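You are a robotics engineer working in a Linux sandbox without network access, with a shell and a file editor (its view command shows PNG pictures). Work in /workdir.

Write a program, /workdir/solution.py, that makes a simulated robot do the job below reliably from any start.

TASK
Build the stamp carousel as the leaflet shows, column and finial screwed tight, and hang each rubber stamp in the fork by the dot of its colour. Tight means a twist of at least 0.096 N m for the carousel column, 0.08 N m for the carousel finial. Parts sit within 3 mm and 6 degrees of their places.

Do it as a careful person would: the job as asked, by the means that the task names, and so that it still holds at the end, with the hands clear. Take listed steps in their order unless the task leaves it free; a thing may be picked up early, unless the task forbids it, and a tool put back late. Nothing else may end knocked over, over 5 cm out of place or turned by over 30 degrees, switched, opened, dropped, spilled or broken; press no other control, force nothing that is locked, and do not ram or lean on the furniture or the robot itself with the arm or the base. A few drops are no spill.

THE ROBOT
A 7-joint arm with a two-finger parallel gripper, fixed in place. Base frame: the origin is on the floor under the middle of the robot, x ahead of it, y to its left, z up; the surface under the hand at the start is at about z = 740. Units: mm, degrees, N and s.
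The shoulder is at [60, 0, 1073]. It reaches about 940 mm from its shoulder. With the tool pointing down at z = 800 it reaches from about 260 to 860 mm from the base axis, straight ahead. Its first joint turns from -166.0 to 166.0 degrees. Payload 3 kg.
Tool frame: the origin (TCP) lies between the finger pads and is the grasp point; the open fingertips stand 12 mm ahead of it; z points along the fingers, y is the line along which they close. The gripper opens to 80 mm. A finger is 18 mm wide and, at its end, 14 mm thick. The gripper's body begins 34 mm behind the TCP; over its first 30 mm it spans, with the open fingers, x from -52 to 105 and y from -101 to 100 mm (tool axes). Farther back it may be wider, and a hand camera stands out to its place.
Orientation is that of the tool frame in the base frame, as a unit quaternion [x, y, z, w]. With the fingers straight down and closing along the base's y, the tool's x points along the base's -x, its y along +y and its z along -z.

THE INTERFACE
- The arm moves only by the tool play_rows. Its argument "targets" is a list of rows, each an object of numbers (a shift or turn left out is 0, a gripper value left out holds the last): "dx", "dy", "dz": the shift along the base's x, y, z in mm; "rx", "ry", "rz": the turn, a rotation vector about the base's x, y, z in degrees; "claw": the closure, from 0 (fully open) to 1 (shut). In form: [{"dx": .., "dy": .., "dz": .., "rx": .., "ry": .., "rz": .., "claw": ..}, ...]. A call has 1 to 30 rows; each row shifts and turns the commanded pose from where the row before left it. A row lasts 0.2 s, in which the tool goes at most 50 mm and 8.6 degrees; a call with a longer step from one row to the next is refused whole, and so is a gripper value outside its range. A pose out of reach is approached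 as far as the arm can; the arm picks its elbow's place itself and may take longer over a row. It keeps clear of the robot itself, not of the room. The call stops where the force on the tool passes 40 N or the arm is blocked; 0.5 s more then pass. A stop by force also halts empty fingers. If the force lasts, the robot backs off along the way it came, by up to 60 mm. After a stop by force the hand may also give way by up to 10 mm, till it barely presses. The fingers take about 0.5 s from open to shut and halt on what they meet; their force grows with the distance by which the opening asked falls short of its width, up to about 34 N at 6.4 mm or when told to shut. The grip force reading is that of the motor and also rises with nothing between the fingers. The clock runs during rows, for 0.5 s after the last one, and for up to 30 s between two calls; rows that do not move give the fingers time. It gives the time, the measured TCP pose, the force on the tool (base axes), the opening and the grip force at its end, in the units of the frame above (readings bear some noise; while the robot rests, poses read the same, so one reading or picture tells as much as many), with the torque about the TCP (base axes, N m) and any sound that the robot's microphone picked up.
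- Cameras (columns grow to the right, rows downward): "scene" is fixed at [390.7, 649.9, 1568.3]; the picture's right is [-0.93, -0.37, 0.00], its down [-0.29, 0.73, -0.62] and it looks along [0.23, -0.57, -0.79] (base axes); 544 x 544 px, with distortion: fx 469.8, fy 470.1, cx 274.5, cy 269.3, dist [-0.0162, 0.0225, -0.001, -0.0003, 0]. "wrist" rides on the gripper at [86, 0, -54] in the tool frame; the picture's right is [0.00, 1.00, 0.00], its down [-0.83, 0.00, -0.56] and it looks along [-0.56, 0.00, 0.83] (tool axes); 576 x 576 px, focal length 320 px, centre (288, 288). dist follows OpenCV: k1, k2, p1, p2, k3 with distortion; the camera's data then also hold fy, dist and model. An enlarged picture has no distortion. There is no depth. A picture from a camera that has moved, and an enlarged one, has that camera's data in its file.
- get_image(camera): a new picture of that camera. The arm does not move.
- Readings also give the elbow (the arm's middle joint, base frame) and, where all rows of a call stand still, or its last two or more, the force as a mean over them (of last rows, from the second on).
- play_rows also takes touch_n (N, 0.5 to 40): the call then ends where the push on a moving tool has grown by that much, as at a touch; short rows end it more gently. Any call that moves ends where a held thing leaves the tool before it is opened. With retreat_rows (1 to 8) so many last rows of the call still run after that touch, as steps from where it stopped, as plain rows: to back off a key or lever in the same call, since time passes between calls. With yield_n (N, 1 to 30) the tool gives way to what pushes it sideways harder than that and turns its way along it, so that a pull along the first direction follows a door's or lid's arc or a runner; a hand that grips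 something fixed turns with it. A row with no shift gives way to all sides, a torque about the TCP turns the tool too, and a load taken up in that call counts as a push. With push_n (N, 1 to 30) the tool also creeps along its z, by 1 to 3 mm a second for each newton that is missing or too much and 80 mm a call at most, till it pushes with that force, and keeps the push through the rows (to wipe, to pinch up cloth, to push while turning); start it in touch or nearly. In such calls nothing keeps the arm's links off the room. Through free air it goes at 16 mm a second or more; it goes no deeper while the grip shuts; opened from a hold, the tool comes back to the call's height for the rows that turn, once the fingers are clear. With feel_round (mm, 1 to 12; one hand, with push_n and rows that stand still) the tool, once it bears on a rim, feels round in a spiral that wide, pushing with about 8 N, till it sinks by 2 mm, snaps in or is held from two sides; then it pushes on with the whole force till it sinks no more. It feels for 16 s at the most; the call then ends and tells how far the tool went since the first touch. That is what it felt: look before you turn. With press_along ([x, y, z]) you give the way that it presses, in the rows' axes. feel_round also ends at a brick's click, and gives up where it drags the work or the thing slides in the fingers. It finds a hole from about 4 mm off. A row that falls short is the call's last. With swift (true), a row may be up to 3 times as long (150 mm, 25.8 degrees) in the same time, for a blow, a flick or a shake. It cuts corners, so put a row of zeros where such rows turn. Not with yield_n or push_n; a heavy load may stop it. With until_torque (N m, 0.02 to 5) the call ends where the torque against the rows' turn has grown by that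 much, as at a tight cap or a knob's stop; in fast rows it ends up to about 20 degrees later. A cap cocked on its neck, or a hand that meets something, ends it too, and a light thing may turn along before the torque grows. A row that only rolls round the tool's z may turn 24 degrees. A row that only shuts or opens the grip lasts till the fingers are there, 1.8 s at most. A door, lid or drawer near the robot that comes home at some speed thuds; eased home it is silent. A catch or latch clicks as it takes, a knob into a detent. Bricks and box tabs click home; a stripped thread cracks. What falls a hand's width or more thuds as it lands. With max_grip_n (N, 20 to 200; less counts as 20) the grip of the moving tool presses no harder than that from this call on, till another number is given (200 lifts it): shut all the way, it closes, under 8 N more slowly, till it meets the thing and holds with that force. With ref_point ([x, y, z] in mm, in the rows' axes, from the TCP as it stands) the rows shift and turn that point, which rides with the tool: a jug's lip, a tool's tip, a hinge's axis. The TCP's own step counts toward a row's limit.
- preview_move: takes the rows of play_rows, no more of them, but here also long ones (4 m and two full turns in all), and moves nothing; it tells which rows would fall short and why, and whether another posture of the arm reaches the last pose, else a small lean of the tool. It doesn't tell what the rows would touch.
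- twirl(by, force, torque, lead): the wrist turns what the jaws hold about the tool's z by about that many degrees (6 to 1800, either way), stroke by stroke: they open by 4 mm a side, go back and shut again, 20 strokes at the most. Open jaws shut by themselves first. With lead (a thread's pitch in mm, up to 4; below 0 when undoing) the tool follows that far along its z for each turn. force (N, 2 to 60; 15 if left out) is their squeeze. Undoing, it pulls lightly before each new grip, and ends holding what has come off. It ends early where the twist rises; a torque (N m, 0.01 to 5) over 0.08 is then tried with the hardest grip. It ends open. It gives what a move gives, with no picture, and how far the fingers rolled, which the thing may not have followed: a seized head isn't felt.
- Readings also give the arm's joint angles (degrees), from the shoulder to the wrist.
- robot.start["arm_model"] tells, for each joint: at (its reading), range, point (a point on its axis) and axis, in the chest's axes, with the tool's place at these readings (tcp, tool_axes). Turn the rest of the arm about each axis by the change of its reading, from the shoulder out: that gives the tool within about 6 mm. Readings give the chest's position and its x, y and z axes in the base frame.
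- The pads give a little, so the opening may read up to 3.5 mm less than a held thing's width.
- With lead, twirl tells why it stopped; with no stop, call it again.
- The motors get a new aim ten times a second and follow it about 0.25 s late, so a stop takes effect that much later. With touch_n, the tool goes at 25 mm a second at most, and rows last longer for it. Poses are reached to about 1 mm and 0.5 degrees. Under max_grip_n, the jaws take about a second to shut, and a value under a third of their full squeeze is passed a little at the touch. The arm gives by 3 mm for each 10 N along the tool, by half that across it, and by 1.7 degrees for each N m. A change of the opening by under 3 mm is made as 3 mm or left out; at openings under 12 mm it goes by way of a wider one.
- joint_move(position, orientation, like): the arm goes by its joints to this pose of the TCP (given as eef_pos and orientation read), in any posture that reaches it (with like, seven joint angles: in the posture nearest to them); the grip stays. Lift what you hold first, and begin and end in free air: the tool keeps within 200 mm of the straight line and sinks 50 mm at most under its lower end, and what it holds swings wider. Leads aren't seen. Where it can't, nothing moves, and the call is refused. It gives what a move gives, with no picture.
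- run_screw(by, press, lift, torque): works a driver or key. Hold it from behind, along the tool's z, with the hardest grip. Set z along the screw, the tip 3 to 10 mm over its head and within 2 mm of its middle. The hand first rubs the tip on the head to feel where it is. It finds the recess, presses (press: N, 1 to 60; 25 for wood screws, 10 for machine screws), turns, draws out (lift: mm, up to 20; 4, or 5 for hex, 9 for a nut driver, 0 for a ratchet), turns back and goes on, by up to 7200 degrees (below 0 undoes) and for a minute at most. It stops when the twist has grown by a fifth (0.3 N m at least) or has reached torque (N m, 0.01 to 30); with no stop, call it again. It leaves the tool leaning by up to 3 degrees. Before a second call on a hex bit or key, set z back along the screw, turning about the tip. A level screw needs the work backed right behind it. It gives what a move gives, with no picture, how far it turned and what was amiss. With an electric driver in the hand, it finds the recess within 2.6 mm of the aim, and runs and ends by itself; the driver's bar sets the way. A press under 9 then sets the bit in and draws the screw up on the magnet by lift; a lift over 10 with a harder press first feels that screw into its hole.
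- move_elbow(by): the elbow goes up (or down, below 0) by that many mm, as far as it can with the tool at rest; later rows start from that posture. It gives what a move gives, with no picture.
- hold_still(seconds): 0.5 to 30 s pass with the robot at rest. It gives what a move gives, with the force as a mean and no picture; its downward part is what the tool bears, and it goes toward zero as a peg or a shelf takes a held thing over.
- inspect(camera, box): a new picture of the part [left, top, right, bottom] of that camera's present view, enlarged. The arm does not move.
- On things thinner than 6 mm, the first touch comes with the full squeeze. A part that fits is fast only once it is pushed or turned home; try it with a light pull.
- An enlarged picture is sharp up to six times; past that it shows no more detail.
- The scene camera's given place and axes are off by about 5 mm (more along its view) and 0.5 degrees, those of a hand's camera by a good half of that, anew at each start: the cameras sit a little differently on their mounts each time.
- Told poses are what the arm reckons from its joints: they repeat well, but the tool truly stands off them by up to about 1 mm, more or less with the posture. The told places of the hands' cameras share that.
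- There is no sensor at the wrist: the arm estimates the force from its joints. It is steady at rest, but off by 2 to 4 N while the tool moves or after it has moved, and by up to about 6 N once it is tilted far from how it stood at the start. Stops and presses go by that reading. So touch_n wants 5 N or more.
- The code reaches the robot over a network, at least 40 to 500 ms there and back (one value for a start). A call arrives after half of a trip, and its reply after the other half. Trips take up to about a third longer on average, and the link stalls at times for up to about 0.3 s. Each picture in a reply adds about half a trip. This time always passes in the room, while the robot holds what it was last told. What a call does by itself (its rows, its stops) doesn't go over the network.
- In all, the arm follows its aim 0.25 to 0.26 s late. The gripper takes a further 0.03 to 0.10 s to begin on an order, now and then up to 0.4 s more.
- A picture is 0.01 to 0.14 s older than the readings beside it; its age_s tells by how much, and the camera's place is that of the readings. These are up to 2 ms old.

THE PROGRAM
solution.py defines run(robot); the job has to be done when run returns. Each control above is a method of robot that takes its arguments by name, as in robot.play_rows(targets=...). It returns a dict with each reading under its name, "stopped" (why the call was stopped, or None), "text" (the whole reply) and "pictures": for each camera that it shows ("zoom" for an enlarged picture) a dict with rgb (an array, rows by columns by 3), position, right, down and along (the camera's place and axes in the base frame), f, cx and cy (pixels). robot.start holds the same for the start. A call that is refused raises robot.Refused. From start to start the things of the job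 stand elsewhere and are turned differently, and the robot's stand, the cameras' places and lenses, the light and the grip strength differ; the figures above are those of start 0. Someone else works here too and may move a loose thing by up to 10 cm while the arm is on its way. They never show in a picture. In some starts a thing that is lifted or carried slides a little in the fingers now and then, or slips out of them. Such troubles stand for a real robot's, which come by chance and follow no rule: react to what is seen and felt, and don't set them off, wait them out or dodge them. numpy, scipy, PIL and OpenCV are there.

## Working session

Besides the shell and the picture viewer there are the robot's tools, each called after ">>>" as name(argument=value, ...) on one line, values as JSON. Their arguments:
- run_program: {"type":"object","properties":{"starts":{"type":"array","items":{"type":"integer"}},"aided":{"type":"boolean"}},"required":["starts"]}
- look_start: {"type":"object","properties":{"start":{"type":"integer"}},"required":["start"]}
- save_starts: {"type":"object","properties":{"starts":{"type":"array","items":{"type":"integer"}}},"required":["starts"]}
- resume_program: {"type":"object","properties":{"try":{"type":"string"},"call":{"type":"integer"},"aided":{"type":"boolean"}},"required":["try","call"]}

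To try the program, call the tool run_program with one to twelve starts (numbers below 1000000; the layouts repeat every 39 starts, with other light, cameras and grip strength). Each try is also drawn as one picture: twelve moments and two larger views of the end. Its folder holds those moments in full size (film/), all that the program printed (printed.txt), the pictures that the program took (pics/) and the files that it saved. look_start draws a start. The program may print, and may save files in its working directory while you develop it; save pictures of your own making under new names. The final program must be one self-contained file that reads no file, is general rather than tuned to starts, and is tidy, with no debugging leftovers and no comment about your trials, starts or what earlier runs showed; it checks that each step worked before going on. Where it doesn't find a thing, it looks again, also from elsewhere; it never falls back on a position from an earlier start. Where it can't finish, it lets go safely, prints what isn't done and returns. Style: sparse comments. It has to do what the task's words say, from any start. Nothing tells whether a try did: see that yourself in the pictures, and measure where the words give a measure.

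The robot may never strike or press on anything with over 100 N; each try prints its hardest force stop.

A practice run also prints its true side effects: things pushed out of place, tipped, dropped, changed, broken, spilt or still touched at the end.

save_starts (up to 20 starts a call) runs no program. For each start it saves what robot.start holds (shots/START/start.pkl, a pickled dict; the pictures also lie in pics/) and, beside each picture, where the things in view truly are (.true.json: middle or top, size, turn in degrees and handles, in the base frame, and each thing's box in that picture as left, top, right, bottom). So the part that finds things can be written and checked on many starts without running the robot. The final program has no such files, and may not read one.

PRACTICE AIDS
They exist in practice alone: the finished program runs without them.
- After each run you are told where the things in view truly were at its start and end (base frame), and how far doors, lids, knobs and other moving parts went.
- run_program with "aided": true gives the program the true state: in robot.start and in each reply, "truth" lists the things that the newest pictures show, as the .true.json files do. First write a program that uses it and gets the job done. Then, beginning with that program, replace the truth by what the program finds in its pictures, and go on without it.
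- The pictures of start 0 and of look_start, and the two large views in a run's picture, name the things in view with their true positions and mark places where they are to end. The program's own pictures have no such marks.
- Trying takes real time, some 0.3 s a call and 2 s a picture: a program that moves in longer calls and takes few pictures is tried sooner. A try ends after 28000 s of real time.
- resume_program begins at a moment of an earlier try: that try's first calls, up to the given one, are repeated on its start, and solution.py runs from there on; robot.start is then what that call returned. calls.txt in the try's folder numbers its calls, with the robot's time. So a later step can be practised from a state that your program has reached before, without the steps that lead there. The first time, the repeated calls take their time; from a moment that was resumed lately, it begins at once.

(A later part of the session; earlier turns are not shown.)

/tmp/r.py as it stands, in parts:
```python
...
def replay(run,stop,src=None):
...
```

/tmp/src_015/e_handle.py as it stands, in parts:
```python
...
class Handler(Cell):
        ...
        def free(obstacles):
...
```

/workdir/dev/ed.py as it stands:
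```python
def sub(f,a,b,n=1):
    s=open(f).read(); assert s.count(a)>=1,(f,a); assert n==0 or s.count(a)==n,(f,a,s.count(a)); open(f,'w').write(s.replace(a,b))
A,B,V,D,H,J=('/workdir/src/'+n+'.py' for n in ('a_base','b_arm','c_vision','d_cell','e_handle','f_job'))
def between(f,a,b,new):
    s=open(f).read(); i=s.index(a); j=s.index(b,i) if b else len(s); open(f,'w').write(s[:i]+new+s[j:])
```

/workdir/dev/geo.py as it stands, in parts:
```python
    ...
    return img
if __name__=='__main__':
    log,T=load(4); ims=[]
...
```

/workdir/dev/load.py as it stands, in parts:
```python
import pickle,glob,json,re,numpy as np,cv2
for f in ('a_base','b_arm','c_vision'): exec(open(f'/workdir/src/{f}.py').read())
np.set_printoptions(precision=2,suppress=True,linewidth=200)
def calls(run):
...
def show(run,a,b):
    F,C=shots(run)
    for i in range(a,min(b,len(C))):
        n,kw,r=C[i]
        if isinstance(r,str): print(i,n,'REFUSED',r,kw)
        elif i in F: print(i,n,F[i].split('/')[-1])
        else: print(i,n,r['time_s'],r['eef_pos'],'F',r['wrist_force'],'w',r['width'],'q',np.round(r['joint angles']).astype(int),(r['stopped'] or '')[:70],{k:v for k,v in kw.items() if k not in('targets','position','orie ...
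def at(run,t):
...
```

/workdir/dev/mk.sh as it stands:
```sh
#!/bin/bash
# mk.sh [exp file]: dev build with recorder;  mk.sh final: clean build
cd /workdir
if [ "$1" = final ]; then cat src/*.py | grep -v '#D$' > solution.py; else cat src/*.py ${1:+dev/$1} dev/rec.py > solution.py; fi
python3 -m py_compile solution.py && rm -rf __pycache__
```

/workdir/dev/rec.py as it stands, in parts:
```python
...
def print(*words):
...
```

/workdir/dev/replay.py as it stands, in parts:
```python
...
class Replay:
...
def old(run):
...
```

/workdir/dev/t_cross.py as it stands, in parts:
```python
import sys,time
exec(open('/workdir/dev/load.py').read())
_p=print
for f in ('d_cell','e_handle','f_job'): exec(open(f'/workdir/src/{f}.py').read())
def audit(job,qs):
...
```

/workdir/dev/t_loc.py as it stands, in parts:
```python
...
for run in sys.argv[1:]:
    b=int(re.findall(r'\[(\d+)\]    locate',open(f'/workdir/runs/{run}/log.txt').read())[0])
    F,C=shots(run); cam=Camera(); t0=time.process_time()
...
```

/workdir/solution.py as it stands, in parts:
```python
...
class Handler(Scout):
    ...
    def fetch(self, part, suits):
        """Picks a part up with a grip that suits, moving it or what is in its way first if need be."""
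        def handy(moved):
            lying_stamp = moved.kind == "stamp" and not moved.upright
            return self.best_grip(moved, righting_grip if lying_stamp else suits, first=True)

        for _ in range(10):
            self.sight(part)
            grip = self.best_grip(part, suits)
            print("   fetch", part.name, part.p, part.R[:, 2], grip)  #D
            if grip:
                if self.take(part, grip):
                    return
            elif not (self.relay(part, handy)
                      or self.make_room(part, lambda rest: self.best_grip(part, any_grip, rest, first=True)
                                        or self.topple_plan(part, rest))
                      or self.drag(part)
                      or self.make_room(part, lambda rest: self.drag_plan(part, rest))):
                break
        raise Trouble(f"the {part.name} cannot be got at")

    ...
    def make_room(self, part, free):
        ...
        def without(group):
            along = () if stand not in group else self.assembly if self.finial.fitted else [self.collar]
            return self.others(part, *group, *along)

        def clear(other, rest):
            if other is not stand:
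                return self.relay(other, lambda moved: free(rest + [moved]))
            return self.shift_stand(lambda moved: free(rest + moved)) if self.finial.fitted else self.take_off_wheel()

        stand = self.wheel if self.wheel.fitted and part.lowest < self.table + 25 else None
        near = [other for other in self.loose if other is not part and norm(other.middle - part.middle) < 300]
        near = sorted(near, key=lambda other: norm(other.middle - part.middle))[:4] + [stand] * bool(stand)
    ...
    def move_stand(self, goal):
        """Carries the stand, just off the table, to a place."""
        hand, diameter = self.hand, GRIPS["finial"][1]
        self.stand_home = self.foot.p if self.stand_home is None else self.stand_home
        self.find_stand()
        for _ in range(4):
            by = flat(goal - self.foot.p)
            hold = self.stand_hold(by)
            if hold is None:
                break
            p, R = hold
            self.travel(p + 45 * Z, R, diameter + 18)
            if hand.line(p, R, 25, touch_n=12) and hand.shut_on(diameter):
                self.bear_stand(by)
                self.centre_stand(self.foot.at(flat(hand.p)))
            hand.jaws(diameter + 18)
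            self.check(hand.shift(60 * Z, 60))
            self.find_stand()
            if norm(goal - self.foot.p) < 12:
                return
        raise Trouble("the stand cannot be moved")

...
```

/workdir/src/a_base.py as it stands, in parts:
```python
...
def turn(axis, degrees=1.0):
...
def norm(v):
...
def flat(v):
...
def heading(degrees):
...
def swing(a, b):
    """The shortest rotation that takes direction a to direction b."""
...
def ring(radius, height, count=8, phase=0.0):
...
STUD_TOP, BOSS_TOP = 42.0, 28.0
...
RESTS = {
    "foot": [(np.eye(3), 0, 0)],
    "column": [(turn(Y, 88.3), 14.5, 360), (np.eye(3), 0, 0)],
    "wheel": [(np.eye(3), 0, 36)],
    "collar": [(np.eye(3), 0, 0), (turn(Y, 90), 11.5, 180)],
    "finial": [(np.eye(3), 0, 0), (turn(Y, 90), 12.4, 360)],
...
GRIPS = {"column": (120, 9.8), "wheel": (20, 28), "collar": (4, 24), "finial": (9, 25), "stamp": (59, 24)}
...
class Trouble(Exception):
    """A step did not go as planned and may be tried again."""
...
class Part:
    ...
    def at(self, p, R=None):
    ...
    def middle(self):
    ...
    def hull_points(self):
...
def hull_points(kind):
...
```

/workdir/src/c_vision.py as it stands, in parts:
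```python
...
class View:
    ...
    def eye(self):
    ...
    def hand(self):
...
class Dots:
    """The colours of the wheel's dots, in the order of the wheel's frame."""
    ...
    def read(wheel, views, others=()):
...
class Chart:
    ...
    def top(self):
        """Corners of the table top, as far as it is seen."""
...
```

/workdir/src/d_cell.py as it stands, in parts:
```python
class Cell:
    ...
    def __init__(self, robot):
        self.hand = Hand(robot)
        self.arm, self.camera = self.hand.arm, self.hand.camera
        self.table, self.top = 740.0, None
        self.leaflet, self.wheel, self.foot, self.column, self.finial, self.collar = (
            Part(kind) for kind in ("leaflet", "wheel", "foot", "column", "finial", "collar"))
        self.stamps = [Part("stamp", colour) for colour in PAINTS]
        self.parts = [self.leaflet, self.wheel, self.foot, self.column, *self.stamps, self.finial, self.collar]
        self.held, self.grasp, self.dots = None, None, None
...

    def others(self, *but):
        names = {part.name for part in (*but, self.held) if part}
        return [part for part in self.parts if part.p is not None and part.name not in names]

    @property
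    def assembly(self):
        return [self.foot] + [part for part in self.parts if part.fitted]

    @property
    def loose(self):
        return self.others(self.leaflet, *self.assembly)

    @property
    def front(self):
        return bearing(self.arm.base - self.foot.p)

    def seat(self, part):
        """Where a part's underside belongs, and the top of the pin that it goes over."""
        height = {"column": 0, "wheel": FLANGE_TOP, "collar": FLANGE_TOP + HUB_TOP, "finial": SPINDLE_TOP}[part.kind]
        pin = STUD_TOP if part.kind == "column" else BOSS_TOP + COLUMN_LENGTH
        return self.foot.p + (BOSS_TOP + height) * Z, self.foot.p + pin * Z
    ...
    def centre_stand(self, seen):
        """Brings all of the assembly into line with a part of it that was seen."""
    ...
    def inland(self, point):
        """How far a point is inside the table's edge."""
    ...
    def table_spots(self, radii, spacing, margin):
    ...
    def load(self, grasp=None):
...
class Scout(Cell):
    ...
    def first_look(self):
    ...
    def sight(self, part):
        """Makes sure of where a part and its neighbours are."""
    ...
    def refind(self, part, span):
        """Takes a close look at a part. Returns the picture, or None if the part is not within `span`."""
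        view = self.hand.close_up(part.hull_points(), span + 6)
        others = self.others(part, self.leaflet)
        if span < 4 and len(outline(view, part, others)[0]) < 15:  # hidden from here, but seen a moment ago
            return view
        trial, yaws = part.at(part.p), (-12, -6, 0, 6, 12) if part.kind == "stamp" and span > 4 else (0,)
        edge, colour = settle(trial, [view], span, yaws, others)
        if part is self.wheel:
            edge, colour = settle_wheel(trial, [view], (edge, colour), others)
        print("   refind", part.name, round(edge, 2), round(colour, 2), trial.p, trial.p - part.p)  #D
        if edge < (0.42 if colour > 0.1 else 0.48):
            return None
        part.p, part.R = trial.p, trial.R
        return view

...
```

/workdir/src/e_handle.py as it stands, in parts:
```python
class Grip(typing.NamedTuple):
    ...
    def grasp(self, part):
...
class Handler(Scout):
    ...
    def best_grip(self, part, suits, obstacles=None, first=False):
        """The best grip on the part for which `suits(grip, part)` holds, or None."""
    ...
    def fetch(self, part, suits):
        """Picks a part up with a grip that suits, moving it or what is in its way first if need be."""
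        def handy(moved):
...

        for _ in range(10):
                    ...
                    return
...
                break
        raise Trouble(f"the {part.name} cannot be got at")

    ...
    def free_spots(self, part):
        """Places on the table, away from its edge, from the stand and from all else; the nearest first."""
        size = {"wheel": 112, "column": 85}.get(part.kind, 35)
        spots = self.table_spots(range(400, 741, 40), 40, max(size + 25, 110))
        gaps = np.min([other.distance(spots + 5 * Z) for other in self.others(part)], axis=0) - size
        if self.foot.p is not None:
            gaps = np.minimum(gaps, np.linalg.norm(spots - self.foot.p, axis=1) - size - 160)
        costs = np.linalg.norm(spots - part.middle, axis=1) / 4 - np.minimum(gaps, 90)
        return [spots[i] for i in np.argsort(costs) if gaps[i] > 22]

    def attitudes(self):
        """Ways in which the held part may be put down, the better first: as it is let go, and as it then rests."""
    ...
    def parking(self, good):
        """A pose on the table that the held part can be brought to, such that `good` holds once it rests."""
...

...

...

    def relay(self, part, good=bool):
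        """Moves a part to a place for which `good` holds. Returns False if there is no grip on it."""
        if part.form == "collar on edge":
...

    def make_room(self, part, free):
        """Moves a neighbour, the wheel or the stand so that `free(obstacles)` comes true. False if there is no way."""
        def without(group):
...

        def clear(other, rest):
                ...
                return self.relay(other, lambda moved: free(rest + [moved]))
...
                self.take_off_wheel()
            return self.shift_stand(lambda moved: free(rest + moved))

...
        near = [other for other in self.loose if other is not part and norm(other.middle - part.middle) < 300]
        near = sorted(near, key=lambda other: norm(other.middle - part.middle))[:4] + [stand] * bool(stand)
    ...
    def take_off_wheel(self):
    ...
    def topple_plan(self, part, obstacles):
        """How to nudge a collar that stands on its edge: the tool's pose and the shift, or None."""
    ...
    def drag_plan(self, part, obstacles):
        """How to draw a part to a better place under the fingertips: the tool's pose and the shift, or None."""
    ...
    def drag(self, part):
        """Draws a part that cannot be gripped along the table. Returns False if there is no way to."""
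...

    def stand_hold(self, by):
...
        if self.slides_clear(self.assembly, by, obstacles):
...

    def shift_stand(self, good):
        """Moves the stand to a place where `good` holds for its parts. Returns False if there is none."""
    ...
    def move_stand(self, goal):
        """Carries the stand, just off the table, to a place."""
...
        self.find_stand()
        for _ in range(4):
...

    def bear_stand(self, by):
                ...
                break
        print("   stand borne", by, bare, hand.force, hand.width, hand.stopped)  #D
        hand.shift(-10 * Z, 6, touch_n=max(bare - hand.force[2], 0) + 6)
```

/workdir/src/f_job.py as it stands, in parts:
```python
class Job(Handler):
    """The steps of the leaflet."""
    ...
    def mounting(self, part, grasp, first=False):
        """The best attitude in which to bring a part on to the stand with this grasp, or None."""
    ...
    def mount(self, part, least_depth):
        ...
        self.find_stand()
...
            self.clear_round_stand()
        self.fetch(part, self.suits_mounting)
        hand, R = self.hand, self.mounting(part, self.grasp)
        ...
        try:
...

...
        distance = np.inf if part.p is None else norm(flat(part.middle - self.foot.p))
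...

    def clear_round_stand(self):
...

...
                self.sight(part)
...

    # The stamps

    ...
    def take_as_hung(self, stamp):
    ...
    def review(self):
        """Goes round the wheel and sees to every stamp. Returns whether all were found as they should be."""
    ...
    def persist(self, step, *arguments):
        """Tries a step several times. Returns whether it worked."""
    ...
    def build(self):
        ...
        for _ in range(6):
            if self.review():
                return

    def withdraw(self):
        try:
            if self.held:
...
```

```bash
cd /workdir && export OMP_NUM_THREADS=1 && cat > /tmp/e.py <<'E'
exec(open('dev/ed.py').read())
sub(H,'''            elif not (self.relay(part, handy)
                      or self.make_room(part, lambda rest: self.best_grip(part, any_grip, rest, first=True)
                                        or self.topple_plan(part, rest))
                      or self.drag(part)
                      or self.make_room(part, lambda rest: self.drag_plan(part, rest))):
''','''            elif not self.free_up(part, handy):
''')
sub(H,'''    def relay(self, part, good=bool):
''','''    def free_up(self, part, good):
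        """Moves a part, or else what keeps the hand from it. Returns False if there is no way to."""
        def reachable(obstacles):
            return self.best_grip(part, any_grip, obstacles, first=True) or self.topple_plan(part, obstacles)

        return (self.relay(part, good) or self.make_room(part, reachable)
                or self.drag(part) or self.make_room(part, lambda obstacles: self.drag_plan(part, obstacles)))

    def relay(self, part, good=bool):
''')
sub(H,'''            along = () if stand not in group else self.assembly if self.finial.fitted else [self.collar]
            return self.others(part, *group, *along)
''','''            return self.others(part, *group, *(self.assembly if stand in group else ()))
''')
sub(H,'''            return self.shift_stand(lambda moved: free(rest + moved)) if self.finial.fitted else self.take_off_wheel()

        stand = self.wheel if self.wheel.fitted and part.lowest < self.table + 25 else None
''','''            if self.wheel.fitted and not self.finial.fitted:
                self.take_off_wheel()
            return self.shift_stand(lambda moved: free(rest + moved))

        stand = self.foot if self.column.fitted and part.lowest < self.table + 25 else None
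''')
sub(H,'''    def stand_hold(self, by):
        """The tool's pose for carrying the stand by its finial along `by`, or None."""
        p, obstacles = self.seat(self.finial)[0] + 14 * Z, self.others(*self.assembly)
''','''    @property
    def stand_top(self):
        return self.finial if self.finial.fitted else self.column

    def stand_hold(self, by):
        """The tool's pose for carrying the stand by its top along `by`, or None."""
        p = self.seat(self.stand_top)[0] + (GRIPS[self.stand_top.kind][0] + 5) * Z
        obstacles = self.others(*self.assembly)
''')
sub(H,'''        hand, diameter = self.hand, GRIPS["finial"][1]
        self.stand_home = self.foot.p if self.stand_home is None else self.stand_home
''','''        hand, diameter = self.hand, GRIPS[self.stand_top.kind][1]
''')
sub(D,'''        self.held, self.grasp, self.dots = None, None, None
        self.stand_home, self.handled = None, 0
''','''        self.held, self.grasp, self.dots = None, None, None
        self.handled = 0
''')
sub(J,'''            if self.review():
                if self.stand_home is None or norm(self.stand_home - self.foot.p) < 20:
                    return
                self.persist(self.move_stand, self.stand_home)
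''','''            if self.review():
                return
''')
sub(J,'''        if part is self.wheel:
            self.clear_round_stand()
''','''        if part in (self.column, self.wheel):
            self.clear_round_stand()
''')
between(J,'    def clear_round_stand(self):','    # The stamps','''    def out_of_the_way(self, part):
        """Whether a part will be in sight and easy to pick up with the wheel on."""
        distance = np.inf if part.p is None else norm(flat(part.middle - self.foot.p))
        wheels = [self.wheel.at(self.seat(self.wheel)[0] - drop * Z, np.eye(3)) for drop in (-25, -12, 0, 20, 42)]
        obstacles = self.others(part, self.wheel) + wheels
        return distance > 260 or (distance > 150 and self.best_grip(part, plain_grip, obstacles, first=True))

    def clear_round_stand(self):
        """Moves away whatever the next part of the stand would hide or shut in."""
        def may_stay(part):
            columns = [self.column.at(self.foot.p + v, np.eye(3)) for v in ring(8, BOSS_TOP, 4)]
            return self.out_of_the_way(part) or (not self.column.fitted and self.best_grip(
                part, plain_grip, self.others(*self.loose) + columns, first=True))

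        for part in 4 * [*self.stamps, self.collar, self.finial]:
            if not may_stay(part):
                self.sight(part)
                if not may_stay(part):
                    self.free_up(part, self.out_of_the_way)

''')
E
python3 /tmp/e.py && cat > dev/firsts.py <<'E'
"""Saves the state after first_look of runs."""
import sys,os,tempfile
exec(open('/workdir/dev/replay.py').read())
for run in sys.argv[1:]:
    os.chdir(tempfile.mkdtemp()); g=old(run); rb=Replay(run); job=g['Job'](rb)
    try: job.first_look()
    except Diverged as e: print(run,'diverged',e); continue
    pickle.dump(dict(start=rb.start,reply={k:v for k,v in job.hand.reply.items() if k!='pictures'},table=job.table,top=job.top,angles=job.dots.angles,parts={q.name:(q.p,q.R) for q in job.parts}),open(f'/workdir/dev/first_{run}.pkl','wb'))
    print(run,'foot',job.foot.p,'leaflet dist',job.leaflet.distance(job.foot.p[None]).round())
E
(timeout 500 python3 dev/firsts.py 035_start{33,34,35,36,39,40} 034_start{12,24,25,29} > /tmp/o1 2>&1 & timeout 500 python3 dev/firsts.py 035_start{41,42,43,44,45,46} 034_start{30,31,32,38} > /tmp/o2 2>&1; wait); cat /tmp/o1 /tmp/o2 | cut -c1-150
```

```text
035_start33 foot [610.22 149.76 740.99] leaflet dist [198.]
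035_start34 foot [659.71 149.21 740.69] leaflet dist [172.]
035_start35 foot [610.6  199.67 738.58] leaflet dist [179.]
035_start36 foot [642.68 360.69 740.54] leaflet dist [158.]
035_start39 foot [659.84  99.67 742.19] leaflet dist [179.]
035_start40 foot [609.8   99.54 739.81] leaflet dist [162.]
[0] HID finial [572.54 110.89 739.97]
[0] HID black stamp [754.09 156.17 739.97]
034_start12 foot [659.32 149.54 739.97] leaflet dist [119.]
034_start24 foot [610.35 250.01 739.34] leaflet dist [126.]
034_start25 foot [609.58 299.9  740.07] leaflet dist [185.]
034_start29 foot [659.85 199.49 740.33] leaflet dist [166.]
035_start41 foot [609.73 250.14 740.31] leaflet dist [194.]
035_start42 foot [659.75 200.62 739.85] leaflet dist [120.]
035_start43 foot [571.61 431.19 739.08] leaflet dist [155.]
035_start44 foot [660.06 200.15 740.33] leaflet dist [195.]
035_start45 foot [709.87 150.3  740.23] leaflet dist [193.]
035_start46 foot [609.48 199.62 740.07] leaflet dist [203.]
034_start30 foot [609.49   0.1  739.88] leaflet dist [176.]
034_start31 foot [710.36 250.24 740.62] leaflet dist [144.]
034_start32 foot [659.88 101.17 741.51] leaflet dist [135.]
[0] HID finial [532.   412.63 739.22]
[0] HID black stamp [575.68 562.01 739.22]
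034_start38 foot [501.54 502.61 739.22] leaflet dist [166.]
```

```bash
cd /workdir && export OMP_NUM_THREADS=1 && cat > /tmp/q.py <<'E'
exec(open('dev/load.py').read())
for run,ends in (('034_start12',(845,1259,1279,1299)),('034_start38',None)):
    C=calls(run)
    if ends is None: ends=[int(l[1:l.index(']')]) for l in open(f'runs/{run}/log.txt') if 'stand borne' in l][:3]
    for e in ends:
        a=next(i for i in range(e,0,-1) if C[i][1].get('targets')==[{'claw':1.0}])
        print(run,e,'grip',C[a][2]['finger_force'])
        for i in range(a,e+2):
            r=C[i][2]; print('   ',r['eef_pos'],r['wrist_force'],r['width'],(r['stopped'] or '')[:50])
E
python3 /tmp/q.py | cut -c1-150; for s in $(seq 0 38); do echo -n "$s:$(ls -d runs/*_start$s 2>/dev/null | sed 's/runs.//;s/_start.*//' | tail -1) "; done
```

```text
034_start12 845 grip 19.7
    [659.3, 150.0, 921.2] [0.9, -4.6, 1.5] 24.3 
    [658.5, 150.6, 925.6] [0.4, -3.1, -14.7] 24.3 
    [647.8, 154.6, 931.2] [0.6, -2.1, -15.7] 24.3 
    [636.9, 159.6, 936.0] [-0.6, 0.2, -1.3] 23.1 
    [640.8, 159.1, 941.0] [-7.3, 0.9, 9.8] 20.7 
    [642.6, 158.1, 950.2] [-1.4, -2.3, 10.0] 0.0 stopped in row 4: the force on the tool changed by
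034_start12 1259 grip 19.8
    [584.5, 180.0, 921.6] [0.9, -1.0, 2.2] 24.3 
    [584.0, 179.6, 928.3] [0.4, -0.5, -8.4] 24.3 
    [596.4, 176.8, 932.5] [-5.6, 0.5, 0.5] 24.3 
    [590.1, 178.3, 930.8] [-3.3, -1.3, -4.0] 24.3 
    [590.0, 179.2, 928.0] [-4.0, -1.8, -2.1] 24.3 stopped in row 9: the force on the tool changed by
034_start12 1279 grip 20.2
    [584.8, 179.1, 921.6] [-0.1, -2.2, 2.3] 24.6 
    [584.2, 178.8, 928.3] [0.2, -0.6, -5.7] 24.3 
    [596.8, 175.7, 932.4] [-5.7, -0.8, 1.2] 24.3 
    [590.5, 177.1, 930.7] [-3.6, -0.8, -3.3] 24.3 
    [590.3, 178.2, 928.4] [-4.1, -0.4, -2.9] 24.3 stopped in row 9: the force on the tool changed by
034_start12 1299 grip 20.2
    [584.5, 178.9, 921.8] [0.9, -1.3, 1.2] 24.6 
    [583.8, 178.6, 927.4] [-0.8, -3.5, -9.2] 24.3 
    [596.7, 175.4, 931.4] [-5.3, -0.7, -2.4] 24.3 
    [591.0, 177.2, 929.5] [-3.2, -2.7, -6.0] 24.3 
    [590.7, 177.9, 928.7] [-4.5, -2.2, -2.8] 24.3 stopped in row 9: the force on the tool changed by
034_start38 913 grip 21.9
    [502.1, 501.1, 920.7] [2.2, -0.6, 1.2] 24.2 
    [501.5, 501.5, 925.7] [2.0, -0.8, -14.0] 24.2 
    [493.0, 494.7, 929.5] [4.2, 0.5, -10.0] 23.8 
    [484.0, 487.4, 932.4] [5.0, 2.5, -3.8] 24.0 
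    [474.8, 479.5, 934.7] [6.5, 2.1, -1.6] 24.0 
    [479.3, 483.0, 933.9] [4.5, 3.0, -3.4] 24.0 
    [481.9, 485.9, 933.1] [5.0, 1.0, -7.6] 24.0 stopped in row 8: the force on the tool changed by
034_start38 948 grip 22.2
    [501.6, 501.5, 921.0] [2.8, -2.0, -1.4] 24.2 
    [501.3, 501.5, 924.7] [1.9, 0.1, -15.5] 24.2 
    [492.2, 494.2, 930.4] [1.0, -0.3, -16.5] 24.2 
    [482.2, 485.8, 929.9] [2.3, 0.5, -15.6] 24.2 
    [473.0, 477.8, 930.8] [2.4, -1.2, -17.1] 24.2 
    [462.4, 469.3, 930.6] [0.8, -0.2, -14.9] 24.2 
    [453.1, 461.7, 930.2] [1.4, 0.1, -17.2] 24.2 
    [443.7, 453.5, 930.6] [2.6, -0.4, -16.4] 24.2 
    [434.0, 445.9, 930.0] [1.4, 0.4, -15.9] 24.2 
    [424.4, 437.8, 930.3] [2.6, -0.7, -16.7] 24.2 
    [425.0, 438.1, 923.0] [2.2, 1.3, -11.4] 24.2 
034_start38 1513 grip 21.5
    [426.5, 441.5, 921.0] [1.0, 0.1, -1.4] 24.0 
    [426.0, 440.7, 924.9] [-0.1, 0.1, -16.1] 24.0 
    [437.5, 449.9, 930.5] [1.4, 0.2, -16.5] 24.0 
    [448.0, 457.7, 930.2] [1.0, -0.6, -17.3] 24.2 
    [459.0, 466.9, 929.9] [1.4, 0.6, -16.1] 24.2 
    [469.3, 474.6, 930.6] [0.4, 0.6, -17.4] 24.2 
    [480.5, 482.9, 930.1] [0.8, -0.8, -17.0] 24.2 
    [491.8, 492.0, 931.2] [2.2, 0.5, -13.9] 24.2 
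    [501.2, 500.3, 936.1] [-3.7, -3.4, -3.3] 23.5 
    [496.3, 495.9, 934.1] [0.0, -2.7, -8.2] 23.3 
    [496.6, 496.1, 933.7] [0.4, -0.3, -14.3] 23.3 stopped in row 8: the force on the tool changed by
0:013 1:012 2:016 3:018 4:016 5:016 6:020 7:020 8:019 9:007 10:019 11:021 12:034 13:021 14:021 15:021 16:024 17:015 18:022 19:015 20:015 21:030 22:028 23:022 24:034 25:034 26:015 27:018 28:018 29:034 30:034 31:034 32:034 33:035 34:035 35:035 36:035 37:021 38:034 
```

```bash
cd /workdir && export OMP_NUM_THREADS=1 && cat > /tmp/p.py <<'E'
s=open('/workdir/dev/firsts.py').read()
s=s.replace("    try: job.first_look()\n","    try: g.get('Scout',g['Job']).first_look(job)\n").replace("except Diverged as e","except BaseException as e")
open('/workdir/dev/firsts.py','w').write(s)
E
python3 /tmp/p.py; (timeout 550 python3 dev/firsts.py 019_start{8,10} 021_start{11,13,14,15,37} 015_start{17,19} 034_start12 > /tmp/o1 2>&1 & timeout 550 python3 dev/firsts.py 015_start{20,26,21,16} 022_start{18,23,22} 018_start{27,28} 034_start38 > /tmp/o2 2>&1; wait); cat /tmp/o1 /tmp/o2 | cut -c1-150; ls -d runs/*_start{16,21,22}
```

```text
019_start8 foot [610.75 199.97 740.37] leaflet dist [180.]
019_start10 foot [609.72 199.6  739.4 ] leaflet dist [173.]
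021_start11 foot [608.73 249.55 738.83] leaflet dist [208.]
021_start13 foot [659.42 200.18 739.68] leaflet dist [207.]
021_start14 foot [611.04 199.94 741.01] leaflet dist [210.]
021_start15 foot [659.36 199.87 739.51] leaflet dist [191.]
021_start37 foot [360.72 643.38 739.92] leaflet dist [160.]
Traceback (most recent call last):
  File "/workdir/dev/firsts.py", line 5, in <module>
    os.chdir(tempfile.mkdtemp()); g=old(run); rb=Replay(run); job=g['Job'](rb)
                                                 ~~~~~~^^^^^
  File "<string>", line 6, in __init__
  File "<string>", line 14, in shots
AssertionError: (224, 0)
Traceback (most recent call last):
  File "/workdir/dev/firsts.py", line 5, in <module>
    os.chdir(tempfile.mkdtemp()); g=old(run); rb=Replay(run); job=g['Job'](rb)
                                                 ~~~~~~^^^^^
  File "<string>", line 6, in __init__
  File "<string>", line 14, in shots
AssertionError: (270, 0)
runs/022_start16
runs/022_start21
runs/022_start22
runs/024_start16
runs/025_start21
runs/026_start22
runs/027_start21
runs/028_start22
runs/030_start21
```

```bash
cd /workdir && export OMP_NUM_THREADS=1 && (timeout 550 python3 dev/firsts.py 022_start{16,18,21} > /tmp/o1 2>&1 & timeout 550 python3 dev/firsts.py 022_start{22,23} 018_start{27,28} > /tmp/o2 2>&1; wait); cat /tmp/o1 /tmp/o2 | cut -c1-150 | tail -12; df -h /workdir | tail -1; cat > dev/plan.py <<'E'
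"""Planning only: plays the job with ideal actions and reports what cannot be done."""
import sys,time
exec(open('/workdir/dev/load.py').read())
say=print
def print(*a): pass
for f in ('d_cell','e_handle','f_job'): exec(open(f'/workdir/src/{f}.py').read())
class Ideal(Job):
    def __init__(self,S):
        class Rb:
            start=S['start']
            class Refused(Exception): pass
        super().__init__(Rb()); self.table,self.top=S['table'],S['top']; self.acts=[]
        for q in self.parts:
            p,R=S['parts'][q.name]; q.p,q.R=np.array(p),np.array(R)
        self.dots=Dots.__new__(Dots); self.dots.angles=S['angles']
    def sight(self,part): pass
    def find_stand(self): pass
    def take(self,part,grip):
        self.held,self.grasp=part,grip.grasp(part); self.last=grip; return True
    def put_down(self,good=bool):
        part=self.held; goal=self.parking(good) or self.parking(bool)
        if goal is None: raise Trouble('no parking '+part.name)
        self.acts.append('relay '+part.name); self.held=self.grasp=None
        R=goal.R
        if R[2,2]>0.9: R=swing(R[:,2],Z)@R
        part.p,part.R=goal.p,R
    def drag(self,part):
        plan=self.drag_plan(part,self.others(part))
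        if plan: part.p=part.p+plan[2]; self.acts.append('DRAG '+part.name)
        return bool(plan)
    def move_stand(self,goal):
        self.acts.append('STAND by '+self.stand_top.name); self.centre_stand(self.foot.at(goal))
    def put(self,part):
        below={self.collar:self.wheel,self.finial:self.collar}.get(part)
        if below and not below.fitted: self.put(below)
        if part in(self.column,self.wheel): self.clear_round_stand()
        self.fetch(part,self.suits_mounting); R=self.mounting(part,self.grasp)
        self.held=self.grasp=None; part.p,part.R,part.fitted=self.seat(part)[0],R,True
    def hang(self,s):
        self.fetch(s,self.suits_hanging); self.held=self.grasp=None; self.take_as_hung(s)
    def play(self,hook=None):
        order=[self.column,self.wheel,self.collar,self.finial]+sorted(self.stamps,key=lambda s:s.colour not in self.FIRST_STAMPS)
        for k,part in enumerate(order):
            if hook: hook(self,k,part)
            for _ in range(3):
                try: (self.hang if part.kind=='stamp' else self.put)(part); break
                except Trouble as t: self.acts.append(f'({t})'); self.held=self.grasp=None
            else: self.acts.append('FAIL '+part.name); return False
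        return True
def states(): return {f.split('first_')[1][:-4]:pickle.load(open(f,'rb')) for f in sorted(glob.glob('/workdir/dev/first_*.pkl'))}
if __name__=='__main__':
    for k,(run,S) in enumerate(states().items()):
        if k%2!=int(sys.argv[1]) or any(p is None for p,R in S['parts'].values()): continue
        job=Ideal(S); ok=job.play(); say(run,ok,', '.join(job.acts).replace(' stamp','').replace('relay ',''),flush=True)
E
(timeout 400 python3 dev/plan.py 0 > /tmp/o1 2>&1 & timeout 400 python3 dev/plan.py 1 > /tmp/o2 2>&1; wait); cat /tmp/o1 /tmp/o2 | cut -c1-220
```

```text
022_start16 foot [710.43 100.33 740.78] leaflet dist [163.]
022_start18 foot [660.17 200.05 739.69] leaflet dist [131.]
022_start21 foot [611.08  99.44 739.95] leaflet dist [207.]
022_start22 foot [610.1  100.43 740.77] leaflet dist [195.]
022_start23 foot [660.38 199.82 740.93] leaflet dist [189.]
018_start27 foot [658.38 150.12 739.83] leaflet dist [191.]
018_start28 foot [643.18 361.8  740.52] leaflet dist [205.]
/dev/vda        252G  8.2G   74G  10% /
018_start27 True green, blue
021_start11 True white, yellow
021_start14 True white, collar
021_start37 True yellow, green
022_start18 True 
022_start22 True yellow, green, collar
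034_start12 True column, black, yellow, green, finial
034_start25 True purple, blue, finial
034_start30 True purple, blue, green
034_start32 True yellow, blue
035_start33 True column, yellow, blue, collar
035_start35 True blue, yellow
035_start39 True purple, blue, green
035_start41 True 
035_start43 True blue, black
035_start45 True column, yellow, blue
018_start28 True black, purple, green
019_start8 True column, purple, blue
021_start13 True column, yellow
021_start15 True blue, collar
022_start16 True column, blue
022_start21 True 
022_start23 True blue
034_start24 True column, yellow, blue, collar, finial
034_start29 True collar, finial, blue
034_start31 True column, purple, blue
034_start38 True column, black, yellow, finial, orange
035_start34 True column, blue, collar, green
035_start36 True blue, purple
035_start40 True column, blue, green
035_start42 True collar, yellow, purple, blue
035_start44 True blue, green, white
035_start46 True column
```

```bash
cd /workdir && export OMP_NUM_THREADS=1 && cat > dev/mc.py <<'E'
import sys
__name__='x'; exec(open('/workdir/dev/plan.py').read())
ALL=states(); names=list(ALL)
def disturb(job,part,rng,mode):
    for _ in range(50):
        t=part.at(part.p)
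        if mode=='move': t.p=t.p+rng.uniform(40,100)*heading(rng.uniform(0,360)); 
        else:
            a,lift,_=RESTS[part.kind][rng.integers(min(2,len(RESTS[part.kind])))] if part.kind!='collar' else RESTS['collar'][0]
            t.R=turn(Z,rng.uniform(0,360))@a; t.p=flat(job.foot.p)+rng.uniform(70,260)*heading(rng.uniform(0,360))+(job.table+lift)*Z
        pts=t.hull_points()
        if min(o.distance(pts).min() for o in job.others(part))>3 and min(job.inland(p) for p in pts[::9])>10:
            part.p,part.R=t.p,t.R; job.acts.append(f'<{mode} {part.name} r{norm(flat(t.middle-job.foot.p)):.0f} l{job.leaflet.distance(t.middle[None])[0]:.0f} R{norm(flat(t.middle-job.arm.base)):.0f} {"up" if t.upright else "lying"}>'); return
def one(seed):
    rng=np.random.default_rng(seed); run=names[seed%len(names)]; job=Ideal(ALL[run])
    def hook(job,k,part):
        if k==0 and rng.random()<.4: disturb(job,job.foot,rng,'move')
        u=rng.random()
        if u<(.5 if k<4 else .15): disturb(job,part,rng,'move')
        elif u<(.8 if k<4 else .3): disturb(job,part,rng,'drop')
    ok=job.play(hook); return run,ok,job
if len(sys.argv)>2:
  for seed in range(int(sys.argv[1]),int(sys.argv[2])):
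    t=time.process_time(); run,ok,job=one(seed)
    say(seed,run,ok,round(time.process_time()-t),', '.join(job.acts).replace(' stamp','').replace('relay ',''),flush=True)
E
(timeout 560 python3 dev/mc.py 0 500 > /tmp/o1 2>&1 & timeout 560 python3 dev/mc.py 500 1000 > /tmp/o2 2>&1; wait); cat /tmp/o1 /tmp/o2 | wc -l; cat /tmp/o1 /tmp/o2 | grep -v " True " | awk '{s=$0; print substr(s,1,22) " ... " substr(s,length(s)>260?length(s)-260:23)}'; cat /tmp/o1 /tmp/o2 | grep -o "STAND by [a-z]*\|DRAG [a-z]*\|wheel had" | sort | uniq -c
```

```text
50
1 018_start28 False 24 ...  R524 up>, <drop finial r172 l178 R717 up>, black, <move orange r204 l174 R797 up>, <drop red r123 l296 R593 up>, red, purple, <drop green r192 l46 R878 lying>, (the green cannot be got at), (the green cannot be got at), (the green cannot be got at), FAIL green
Traceback (most recent ...  call last):
  File "/workdir/dev/m ... c.py", line 24, in <module>
    t=time.process_tim ... e(); run,ok,job=one(seed)
                       ...                 ~~~^^^^^^
  File "/workdir/dev/m ... c.py", line 21, in one
    ok=job.play(hook); ...  return run,ok,job
  File "<string>", lin ... e 44, in play
  File "/workdir/dev/m ... c.py", line 17, in hook
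    if k==0 and rng.ra ... ndom()<.4: disturb(job,job.foot,rng,'move')
                       ...            ~~~~~~~^^^^^^^^^^^^^^^^^^^^^^^^^
  File "/workdir/dev/m ... c.py", line 12, in disturb
    if min(o.distance( ... pts).min() for o in job.others(part))>3 and min(job.inland(p) for p in pts[::9])>10:
       ~~~^^^^^^^^^^^^ ... ^^^^^^^^^^^^^^^^^^^^^^^^^^^^^^^^^^^^^
  File "/workdir/dev/m ... c.py", line 12, in <genexpr>
    if min(o.distance( ... pts).min() for o in job.others(part))>3 and min(job.inland(p) for p in pts[::9])>10:
           ~~~~~~~~~~^ ... ^^^^
  File "<string>", lin ... e 225, in distance
TypeError: unsupported ...  operand type(s) for -: 'float' and 'NoneType'
507 035_start44 False  ... 5_start44 False 10 <move foot r0 l145 R701 up>, <move column r350 l364 R634 lying>, green, <move collar r246 l333 R455 up>, <move finial r443 l189 R915 up>, (the finial cannot be got at), (the finial cannot be got at), (the finial cannot be got at), FAIL finial
Traceback (most recent ...  call last):
  File "/workdir/dev/m ... c.py", line 24, in <module>
    t=time.process_tim ... e(); run,ok,job=one(seed)
                       ...                 ~~~^^^^^^
  File "/workdir/dev/m ... c.py", line 21, in one
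    ok=job.play(hook); ...  return run,ok,job
  File "<string>", lin ... e 44, in play
  File "/workdir/dev/m ... c.py", line 17, in hook
    if k==0 and rng.ra ... ndom()<.4: disturb(job,job.foot,rng,'move')
                       ...            ~~~~~~~^^^^^^^^^^^^^^^^^^^^^^^^^
  File "/workdir/dev/m ... c.py", line 12, in disturb
    if min(o.distance( ... pts).min() for o in job.others(part))>3 and min(job.inland(p) for p in pts[::9])>10:
       ~~~^^^^^^^^^^^^ ... ^^^^^^^^^^^^^^^^^^^^^^^^^^^^^^^^^^^^^
  File "/workdir/dev/m ... c.py", line 12, in <genexpr>
    if min(o.distance( ... pts).min() for o in job.others(part))>3 and min(job.inland(p) for p in pts[::9])>10:
           ~~~~~~~~~~^ ... ^^^^
  File "<string>", lin ... e 225, in distance
TypeError: unsupported ...  operand type(s) for -: 'float' and 'NoneType'
      1 DRAG black
      1 DRAG wheel
      8 STAND by finial
      1 wheel had
```

```bash
cd /workdir && export OMP_NUM_THREADS=1 && sed -i 's/^ALL=states(); names=list(ALL)/ALL={k:S for k,S in states().items() if all(p is not None for p,R in S["parts"].values())}; names=list(ALL)/' dev/mc.py && cat > /tmp/q.py <<'E'
import sys
sys.argv=['x']; exec(open('/workdir/dev/mc.py').read())
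job=Ideal(ALL['035_start44'])
say(job.arm.low,job.arm.high,job.arm.mid_roll)
for part,rest in ((job.finial,0),(job.collar,0),(job.stamps[0],0),(job.wheel,0)):
    row=[]
    for r in range(860,990,15):
        t=part.at(job.arm.base+r*heading(20)+740*Z,np.eye(3))
        g=job.best_grip(t,any_grip,[],first=True)
        row.append(f'{r}:'+(f'{g.spin}/{g.lean}' if g else '-'))
    say(part.name,*row)
# how far out do parts truly start, and end up after being moved?
R=[(round(norm(flat(p-job.arm.base))),n,k) for k,S in ALL.items() for n,(p,_) in S['parts'].items() if n!='leaflet']
say(sorted(R)[-8:])
E
python3 /tmp/q.py; (timeout 500 python3 dev/mc.py 30 500 > /tmp/o1 2>&1 & timeout 500 python3 dev/mc.py 530 1000 > /tmp/o2 2>&1; wait); cat /tmp/o1 /tmp/o2 | wc -l; cat /tmp/o1 /tmp/o2 | grep -v " True " | sed 's/, (the [a-z]* cannot be got at)//g' | awk '{s=$0; print substr(s,1,22) " ... " substr(s,length(s)>150?length(s)-130:23)}'; cat /tmp/o1 /tmp/o2 | grep -o "STAND by [a-z]*\|DRAG [a-z]*\|wheel had" | sort | uniq -c
```

```text
[-158.  -93. -158.   30. -158.  -27. -203.] [158.  93. 158. 168. 158. 173. 113.] -45.0
finial 860:-105/-32 875:-75/-32 890:- 905:- 920:- 935:- 950:- 965:- 980:-
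collar 860:-105/-32 875:-75/-32 890:- 905:- 920:- 935:- 950:- 965:- 980:-
white stamp 860:-90/-22 875:-90/-32 890:-90/-42 905:- 920:- 935:- 950:- 965:- 980:-
wheel 860:-75/-22 875:-75/-32 890:-75/-52 905:- 920:- 935:- 950:- 965:- 980:-
[(859, 'wheel', '019_start8'), (867, 'wheel', '021_start13'), (874, 'black stamp', '035_start43'), (878, 'wheel', '035_start33'), (879, 'wheel', '034_start31'), (884, 'wheel', '018_start27'), (890, 'purple stamp', '018_start28'), (894, 'black stamp', '018_start28')]
92
40 021_start37 False 2 ... e wheel r255 l194 R806 up>, <drop collar r91 l241 R623 up>, (no parking wheel), (no parking wheel), (no parking wheel), FAIL collar
61 035_start42 False 9 ... 4 R706 up>, <drop orange r107 l121 R735 up>, orange, <drop brown r189 l272 R527 up>, <drop purple r260 l79 R945 lying>, FAIL purple
535 021_start37 False  ... e finial r353 l273 R737 up>, <move yellow r170 l325 R545 up>, <drop red r250 l357 R558 up>, <drop pink r257 l84 R950 up>, FAIL pink
      1 DRAG brown
      4 DRAG column
      2 DRAG finial
      2 DRAG green
      2 DRAG pink
      5 DRAG wheel
      5 STAND by column
     45 STAND by finial
     28 wheel had
```

```bash
cd /workdir && export OMP_NUM_THREADS=1 && cat > /tmp/q.py <<'E'
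import sys
sys.argv=['x']; exec(open('/workdir/dev/mc.py').read())
op=Ideal.parking
def parking(self,good):
    r=op(self,good)
    if r is None and self.held is self.wheel:
        sp=self.free_spots(self.held); say('spots',len(sp),np.array(sp).round()[:,:2].tolist()[:8],self.last,len(list(self.attitudes())),'top',self.top.round().tolist(),[(q.name[:5],q.p[:2].round().tolist()) for q in self.others()]); raise SystemExit
    return r
Ideal.parking=parking
one(40)
E
python3 /tmp/q.py | cut -c1-1200
```

```text
Traceback (most recent call last):
  File "/tmp/q.py", line 10, in <module>
    one(40)
    ~~~^^^^
  File "<string>", line 21, in one
  File "<string>", line 46, in play
  File "<string>", line 37, in put
  File "<string>", line 150, in fetch
  File "<string>", line 289, in free_up
  File "<string>", line 327, in make_room
  File "<string>", line 327, in <genexpr>
  File "<string>", line 313, in clear
  File "<string>", line 335, in take_off_wheel
  File "<string>", line 299, in relay
  File "<string>", line 21, in put_down
  File "/tmp/q.py", line 7, in parking
    sp=self.free_spots(self.held); say('spots',len(sp),np.array(sp).round()[:,:2].tolist()[:8],self.last,len(list(self.attitudes())),'top',self.top.round().tolist(),[(q.name[:5],q.p[:2].round().tolist()) for q in self.others()]); raise SystemExit
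                                                       ~~~~~~~~~~~~~~~~~~~~^^^^^^
IndexError: too many indices for array: array is 1-dimensional, but 2 were indexed
```

```bash
cd /workdir && export OMP_NUM_THREADS=1 && cat > /tmp/e.py <<'E'
exec(open('dev/ed.py').read())
sub(H,'''        spots = self.table_spots(range(400, 741, 40), 40, max(size + 25, 110))
''','''        spots = self.table_spots(range(320, 821, 40), 40, max(size + 25, 110))
        awkward = abs(np.linalg.norm((spots - self.arm.base)[:, :2], axis=1) - 570) > 180
''')
sub(H,'''axis=1) / 4 - np.minimum(gaps, 90)
''','''axis=1) / 4 - np.minimum(gaps, 90) + 1000 * awkward
''')
E
python3 /tmp/e.py; python3 dev/mc.py 40 41 | cut -c1-400; sed -n 50,200p dev/inj2.py
```

```text
40 021_start37 False 23 <drop column r257 l93 R796 lying>, orange, column, <move wheel r255 l194 R806 up>, <drop collar r91 l241 R623 up>, (no parking wheel), (no parking wheel), (no parking wheel), FAIL collar
        angle, out = rng.choice([-1, 1]) * rng.choice([3, 5, 8, 15, 30, 45]), rng.choice([0, 0, 1.5, 2.5, 4])
        if self.arm.rolls_freely(hand.aim, (hand.aim[0], turn(Z, angle) @ hand.aim[1])):
            hand.line(hand.aim[0] + out * unit(flat(hand.p - self.wheel.p)) + Z, turn(Z, angle) @ hand.aim[1], 20)
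            hand.shift(-Z, 10)
            print('SKEW', part.name, angle, out)
    _let_go(self, rise)


Job.let_go = _skewed


_clear, _first = Job.clear_round_stand, Job.first_look


def _look(self):
    _first(self)
    self.hiding = min(norm(self.wheel.p[:2] - w) for w in ((676, 472), (313, 783))) < 6
    if self.hiding: _inj['count'] = 99
    for part, side in [(self.finial, 60), (self.stamps[1], 170)] * self.hiding:
        self.free_spots = lambda p: [flat(self.foot.p) + self.table * Z + 95 * heading(self.front + side + d)
                                     for d in (0, 25, -25, 50, -50, 75, -75, 100, -100) for _ in range(3)]
        for _ in range(3):
            if norm(flat(part.p - self.foot.p)) > 100: self.sight(part); self.relay(part)
        del self.free_spots
        print('HID', part.name, part.p)


def _hide(self):
    if not self.hiding: return _clear(self)
    stamps, finial = self.stamps, self.finial
    self.stamps = stamps[:1] + stamps[2:]
    if not self.collar.fitted and not getattr(self, 'once', 0): self.finial = Part('finial')
    try: _clear(self)
    finally: self.stamps, self.finial = stamps, finial


_off = Job.take_off_wheel
def _take_off(self): self.once = 1; _off(self)
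Job.clear_round_stand, Job.first_look, Job.take_off_wheel = _hide, _look, _take_off
```

```bash
cd /workdir && export OMP_NUM_THREADS=1 && cat > /tmp/e.py <<'E'
exec(open('dev/ed.py').read())
sub(H,'''        if self.foot.p is not None:
            gaps = np.minimum(''','''        if self.foot.p is not None and part is not self.wheel:
            gaps = np.minimum(''')
E
python3 /tmp/e.py; python3 dev/mc.py 40 41 | cut -c1-400; cat > dev/inj3.py <<'E'


_clear, _first, _off = Job.clear_round_stand, Job.first_look, Job.take_off_wheel


def _look(self):
    _first(self)
    self.skip = 0
    if norm(self.collar.p[:2] - (759, 231)) < 6:
        key = tuple(np.round(self.hand.robot.start['pictures']['scene']['position']).astype(int).tolist())
        self.skip = MODES.get(key, 0)
        print('MODE', key, self.skip)


def _hide(self):
    if self.skip:
        self.skip -= 1
        if not self.column.fitted: return
        collar, self.collar = self.collar, Part('collar')
        try: _clear(self)
        finally: self.collar = collar
    else: _clear(self)


Job.clear_round_stand, Job.first_look = _hide, _look
E
python3 - <<'E'
import json,glob
for r in ('018_start3','035_start42'):
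    import pickle
    c=pickle.load(open(f'/workdir/runs/{r}/calls.pkl','rb')); print(r,c[2]['pictures']['scene']['position'],c[2]['pictures']['scene']['f'])
E
```

```text
40 021_start37 True 28 <drop column r257 l93 R796 lying>, orange, column, <move wheel r255 l194 R806 up>, <drop collar r91 l241 R623 up>, wheel, (the wheel had to come off again), collar, <move finial r355 l282 R724 up>, <drop white r190 l272 R634 lying>, white, yellow, <drop red r121 l187 R729 up>, red, <drop blue r126 l281 R586 up>, blue, <move green r95 l198 R677 up>, green
018_start3 [ 104.9  698.5 1541.4] 465.8
035_start42 [ 197.7 -213.2 1623.2] 469.6
```

```bash
cd /workdir && python3 - <<'E'
s=open('dev/inj3.py').read()
a=s.index("        key = "); b=s.index("        print('MODE'")
s=s[:a]+"""        key = np.array(self.hand.robot.start['pictures']['scene']['position'])
        self.skip = 1 if norm(key - (104.9, 698.5, 1541.4)) < 1 else 2 if norm(key - (197.7, -213.2, 1623.2)) < 1 else 0
"""+s[b:]
open('dev/inj3.py','w').write(s)
E
dev/mk.sh inj3.py && cp -r src dev/old/src_036
```

```text
(no output)
```

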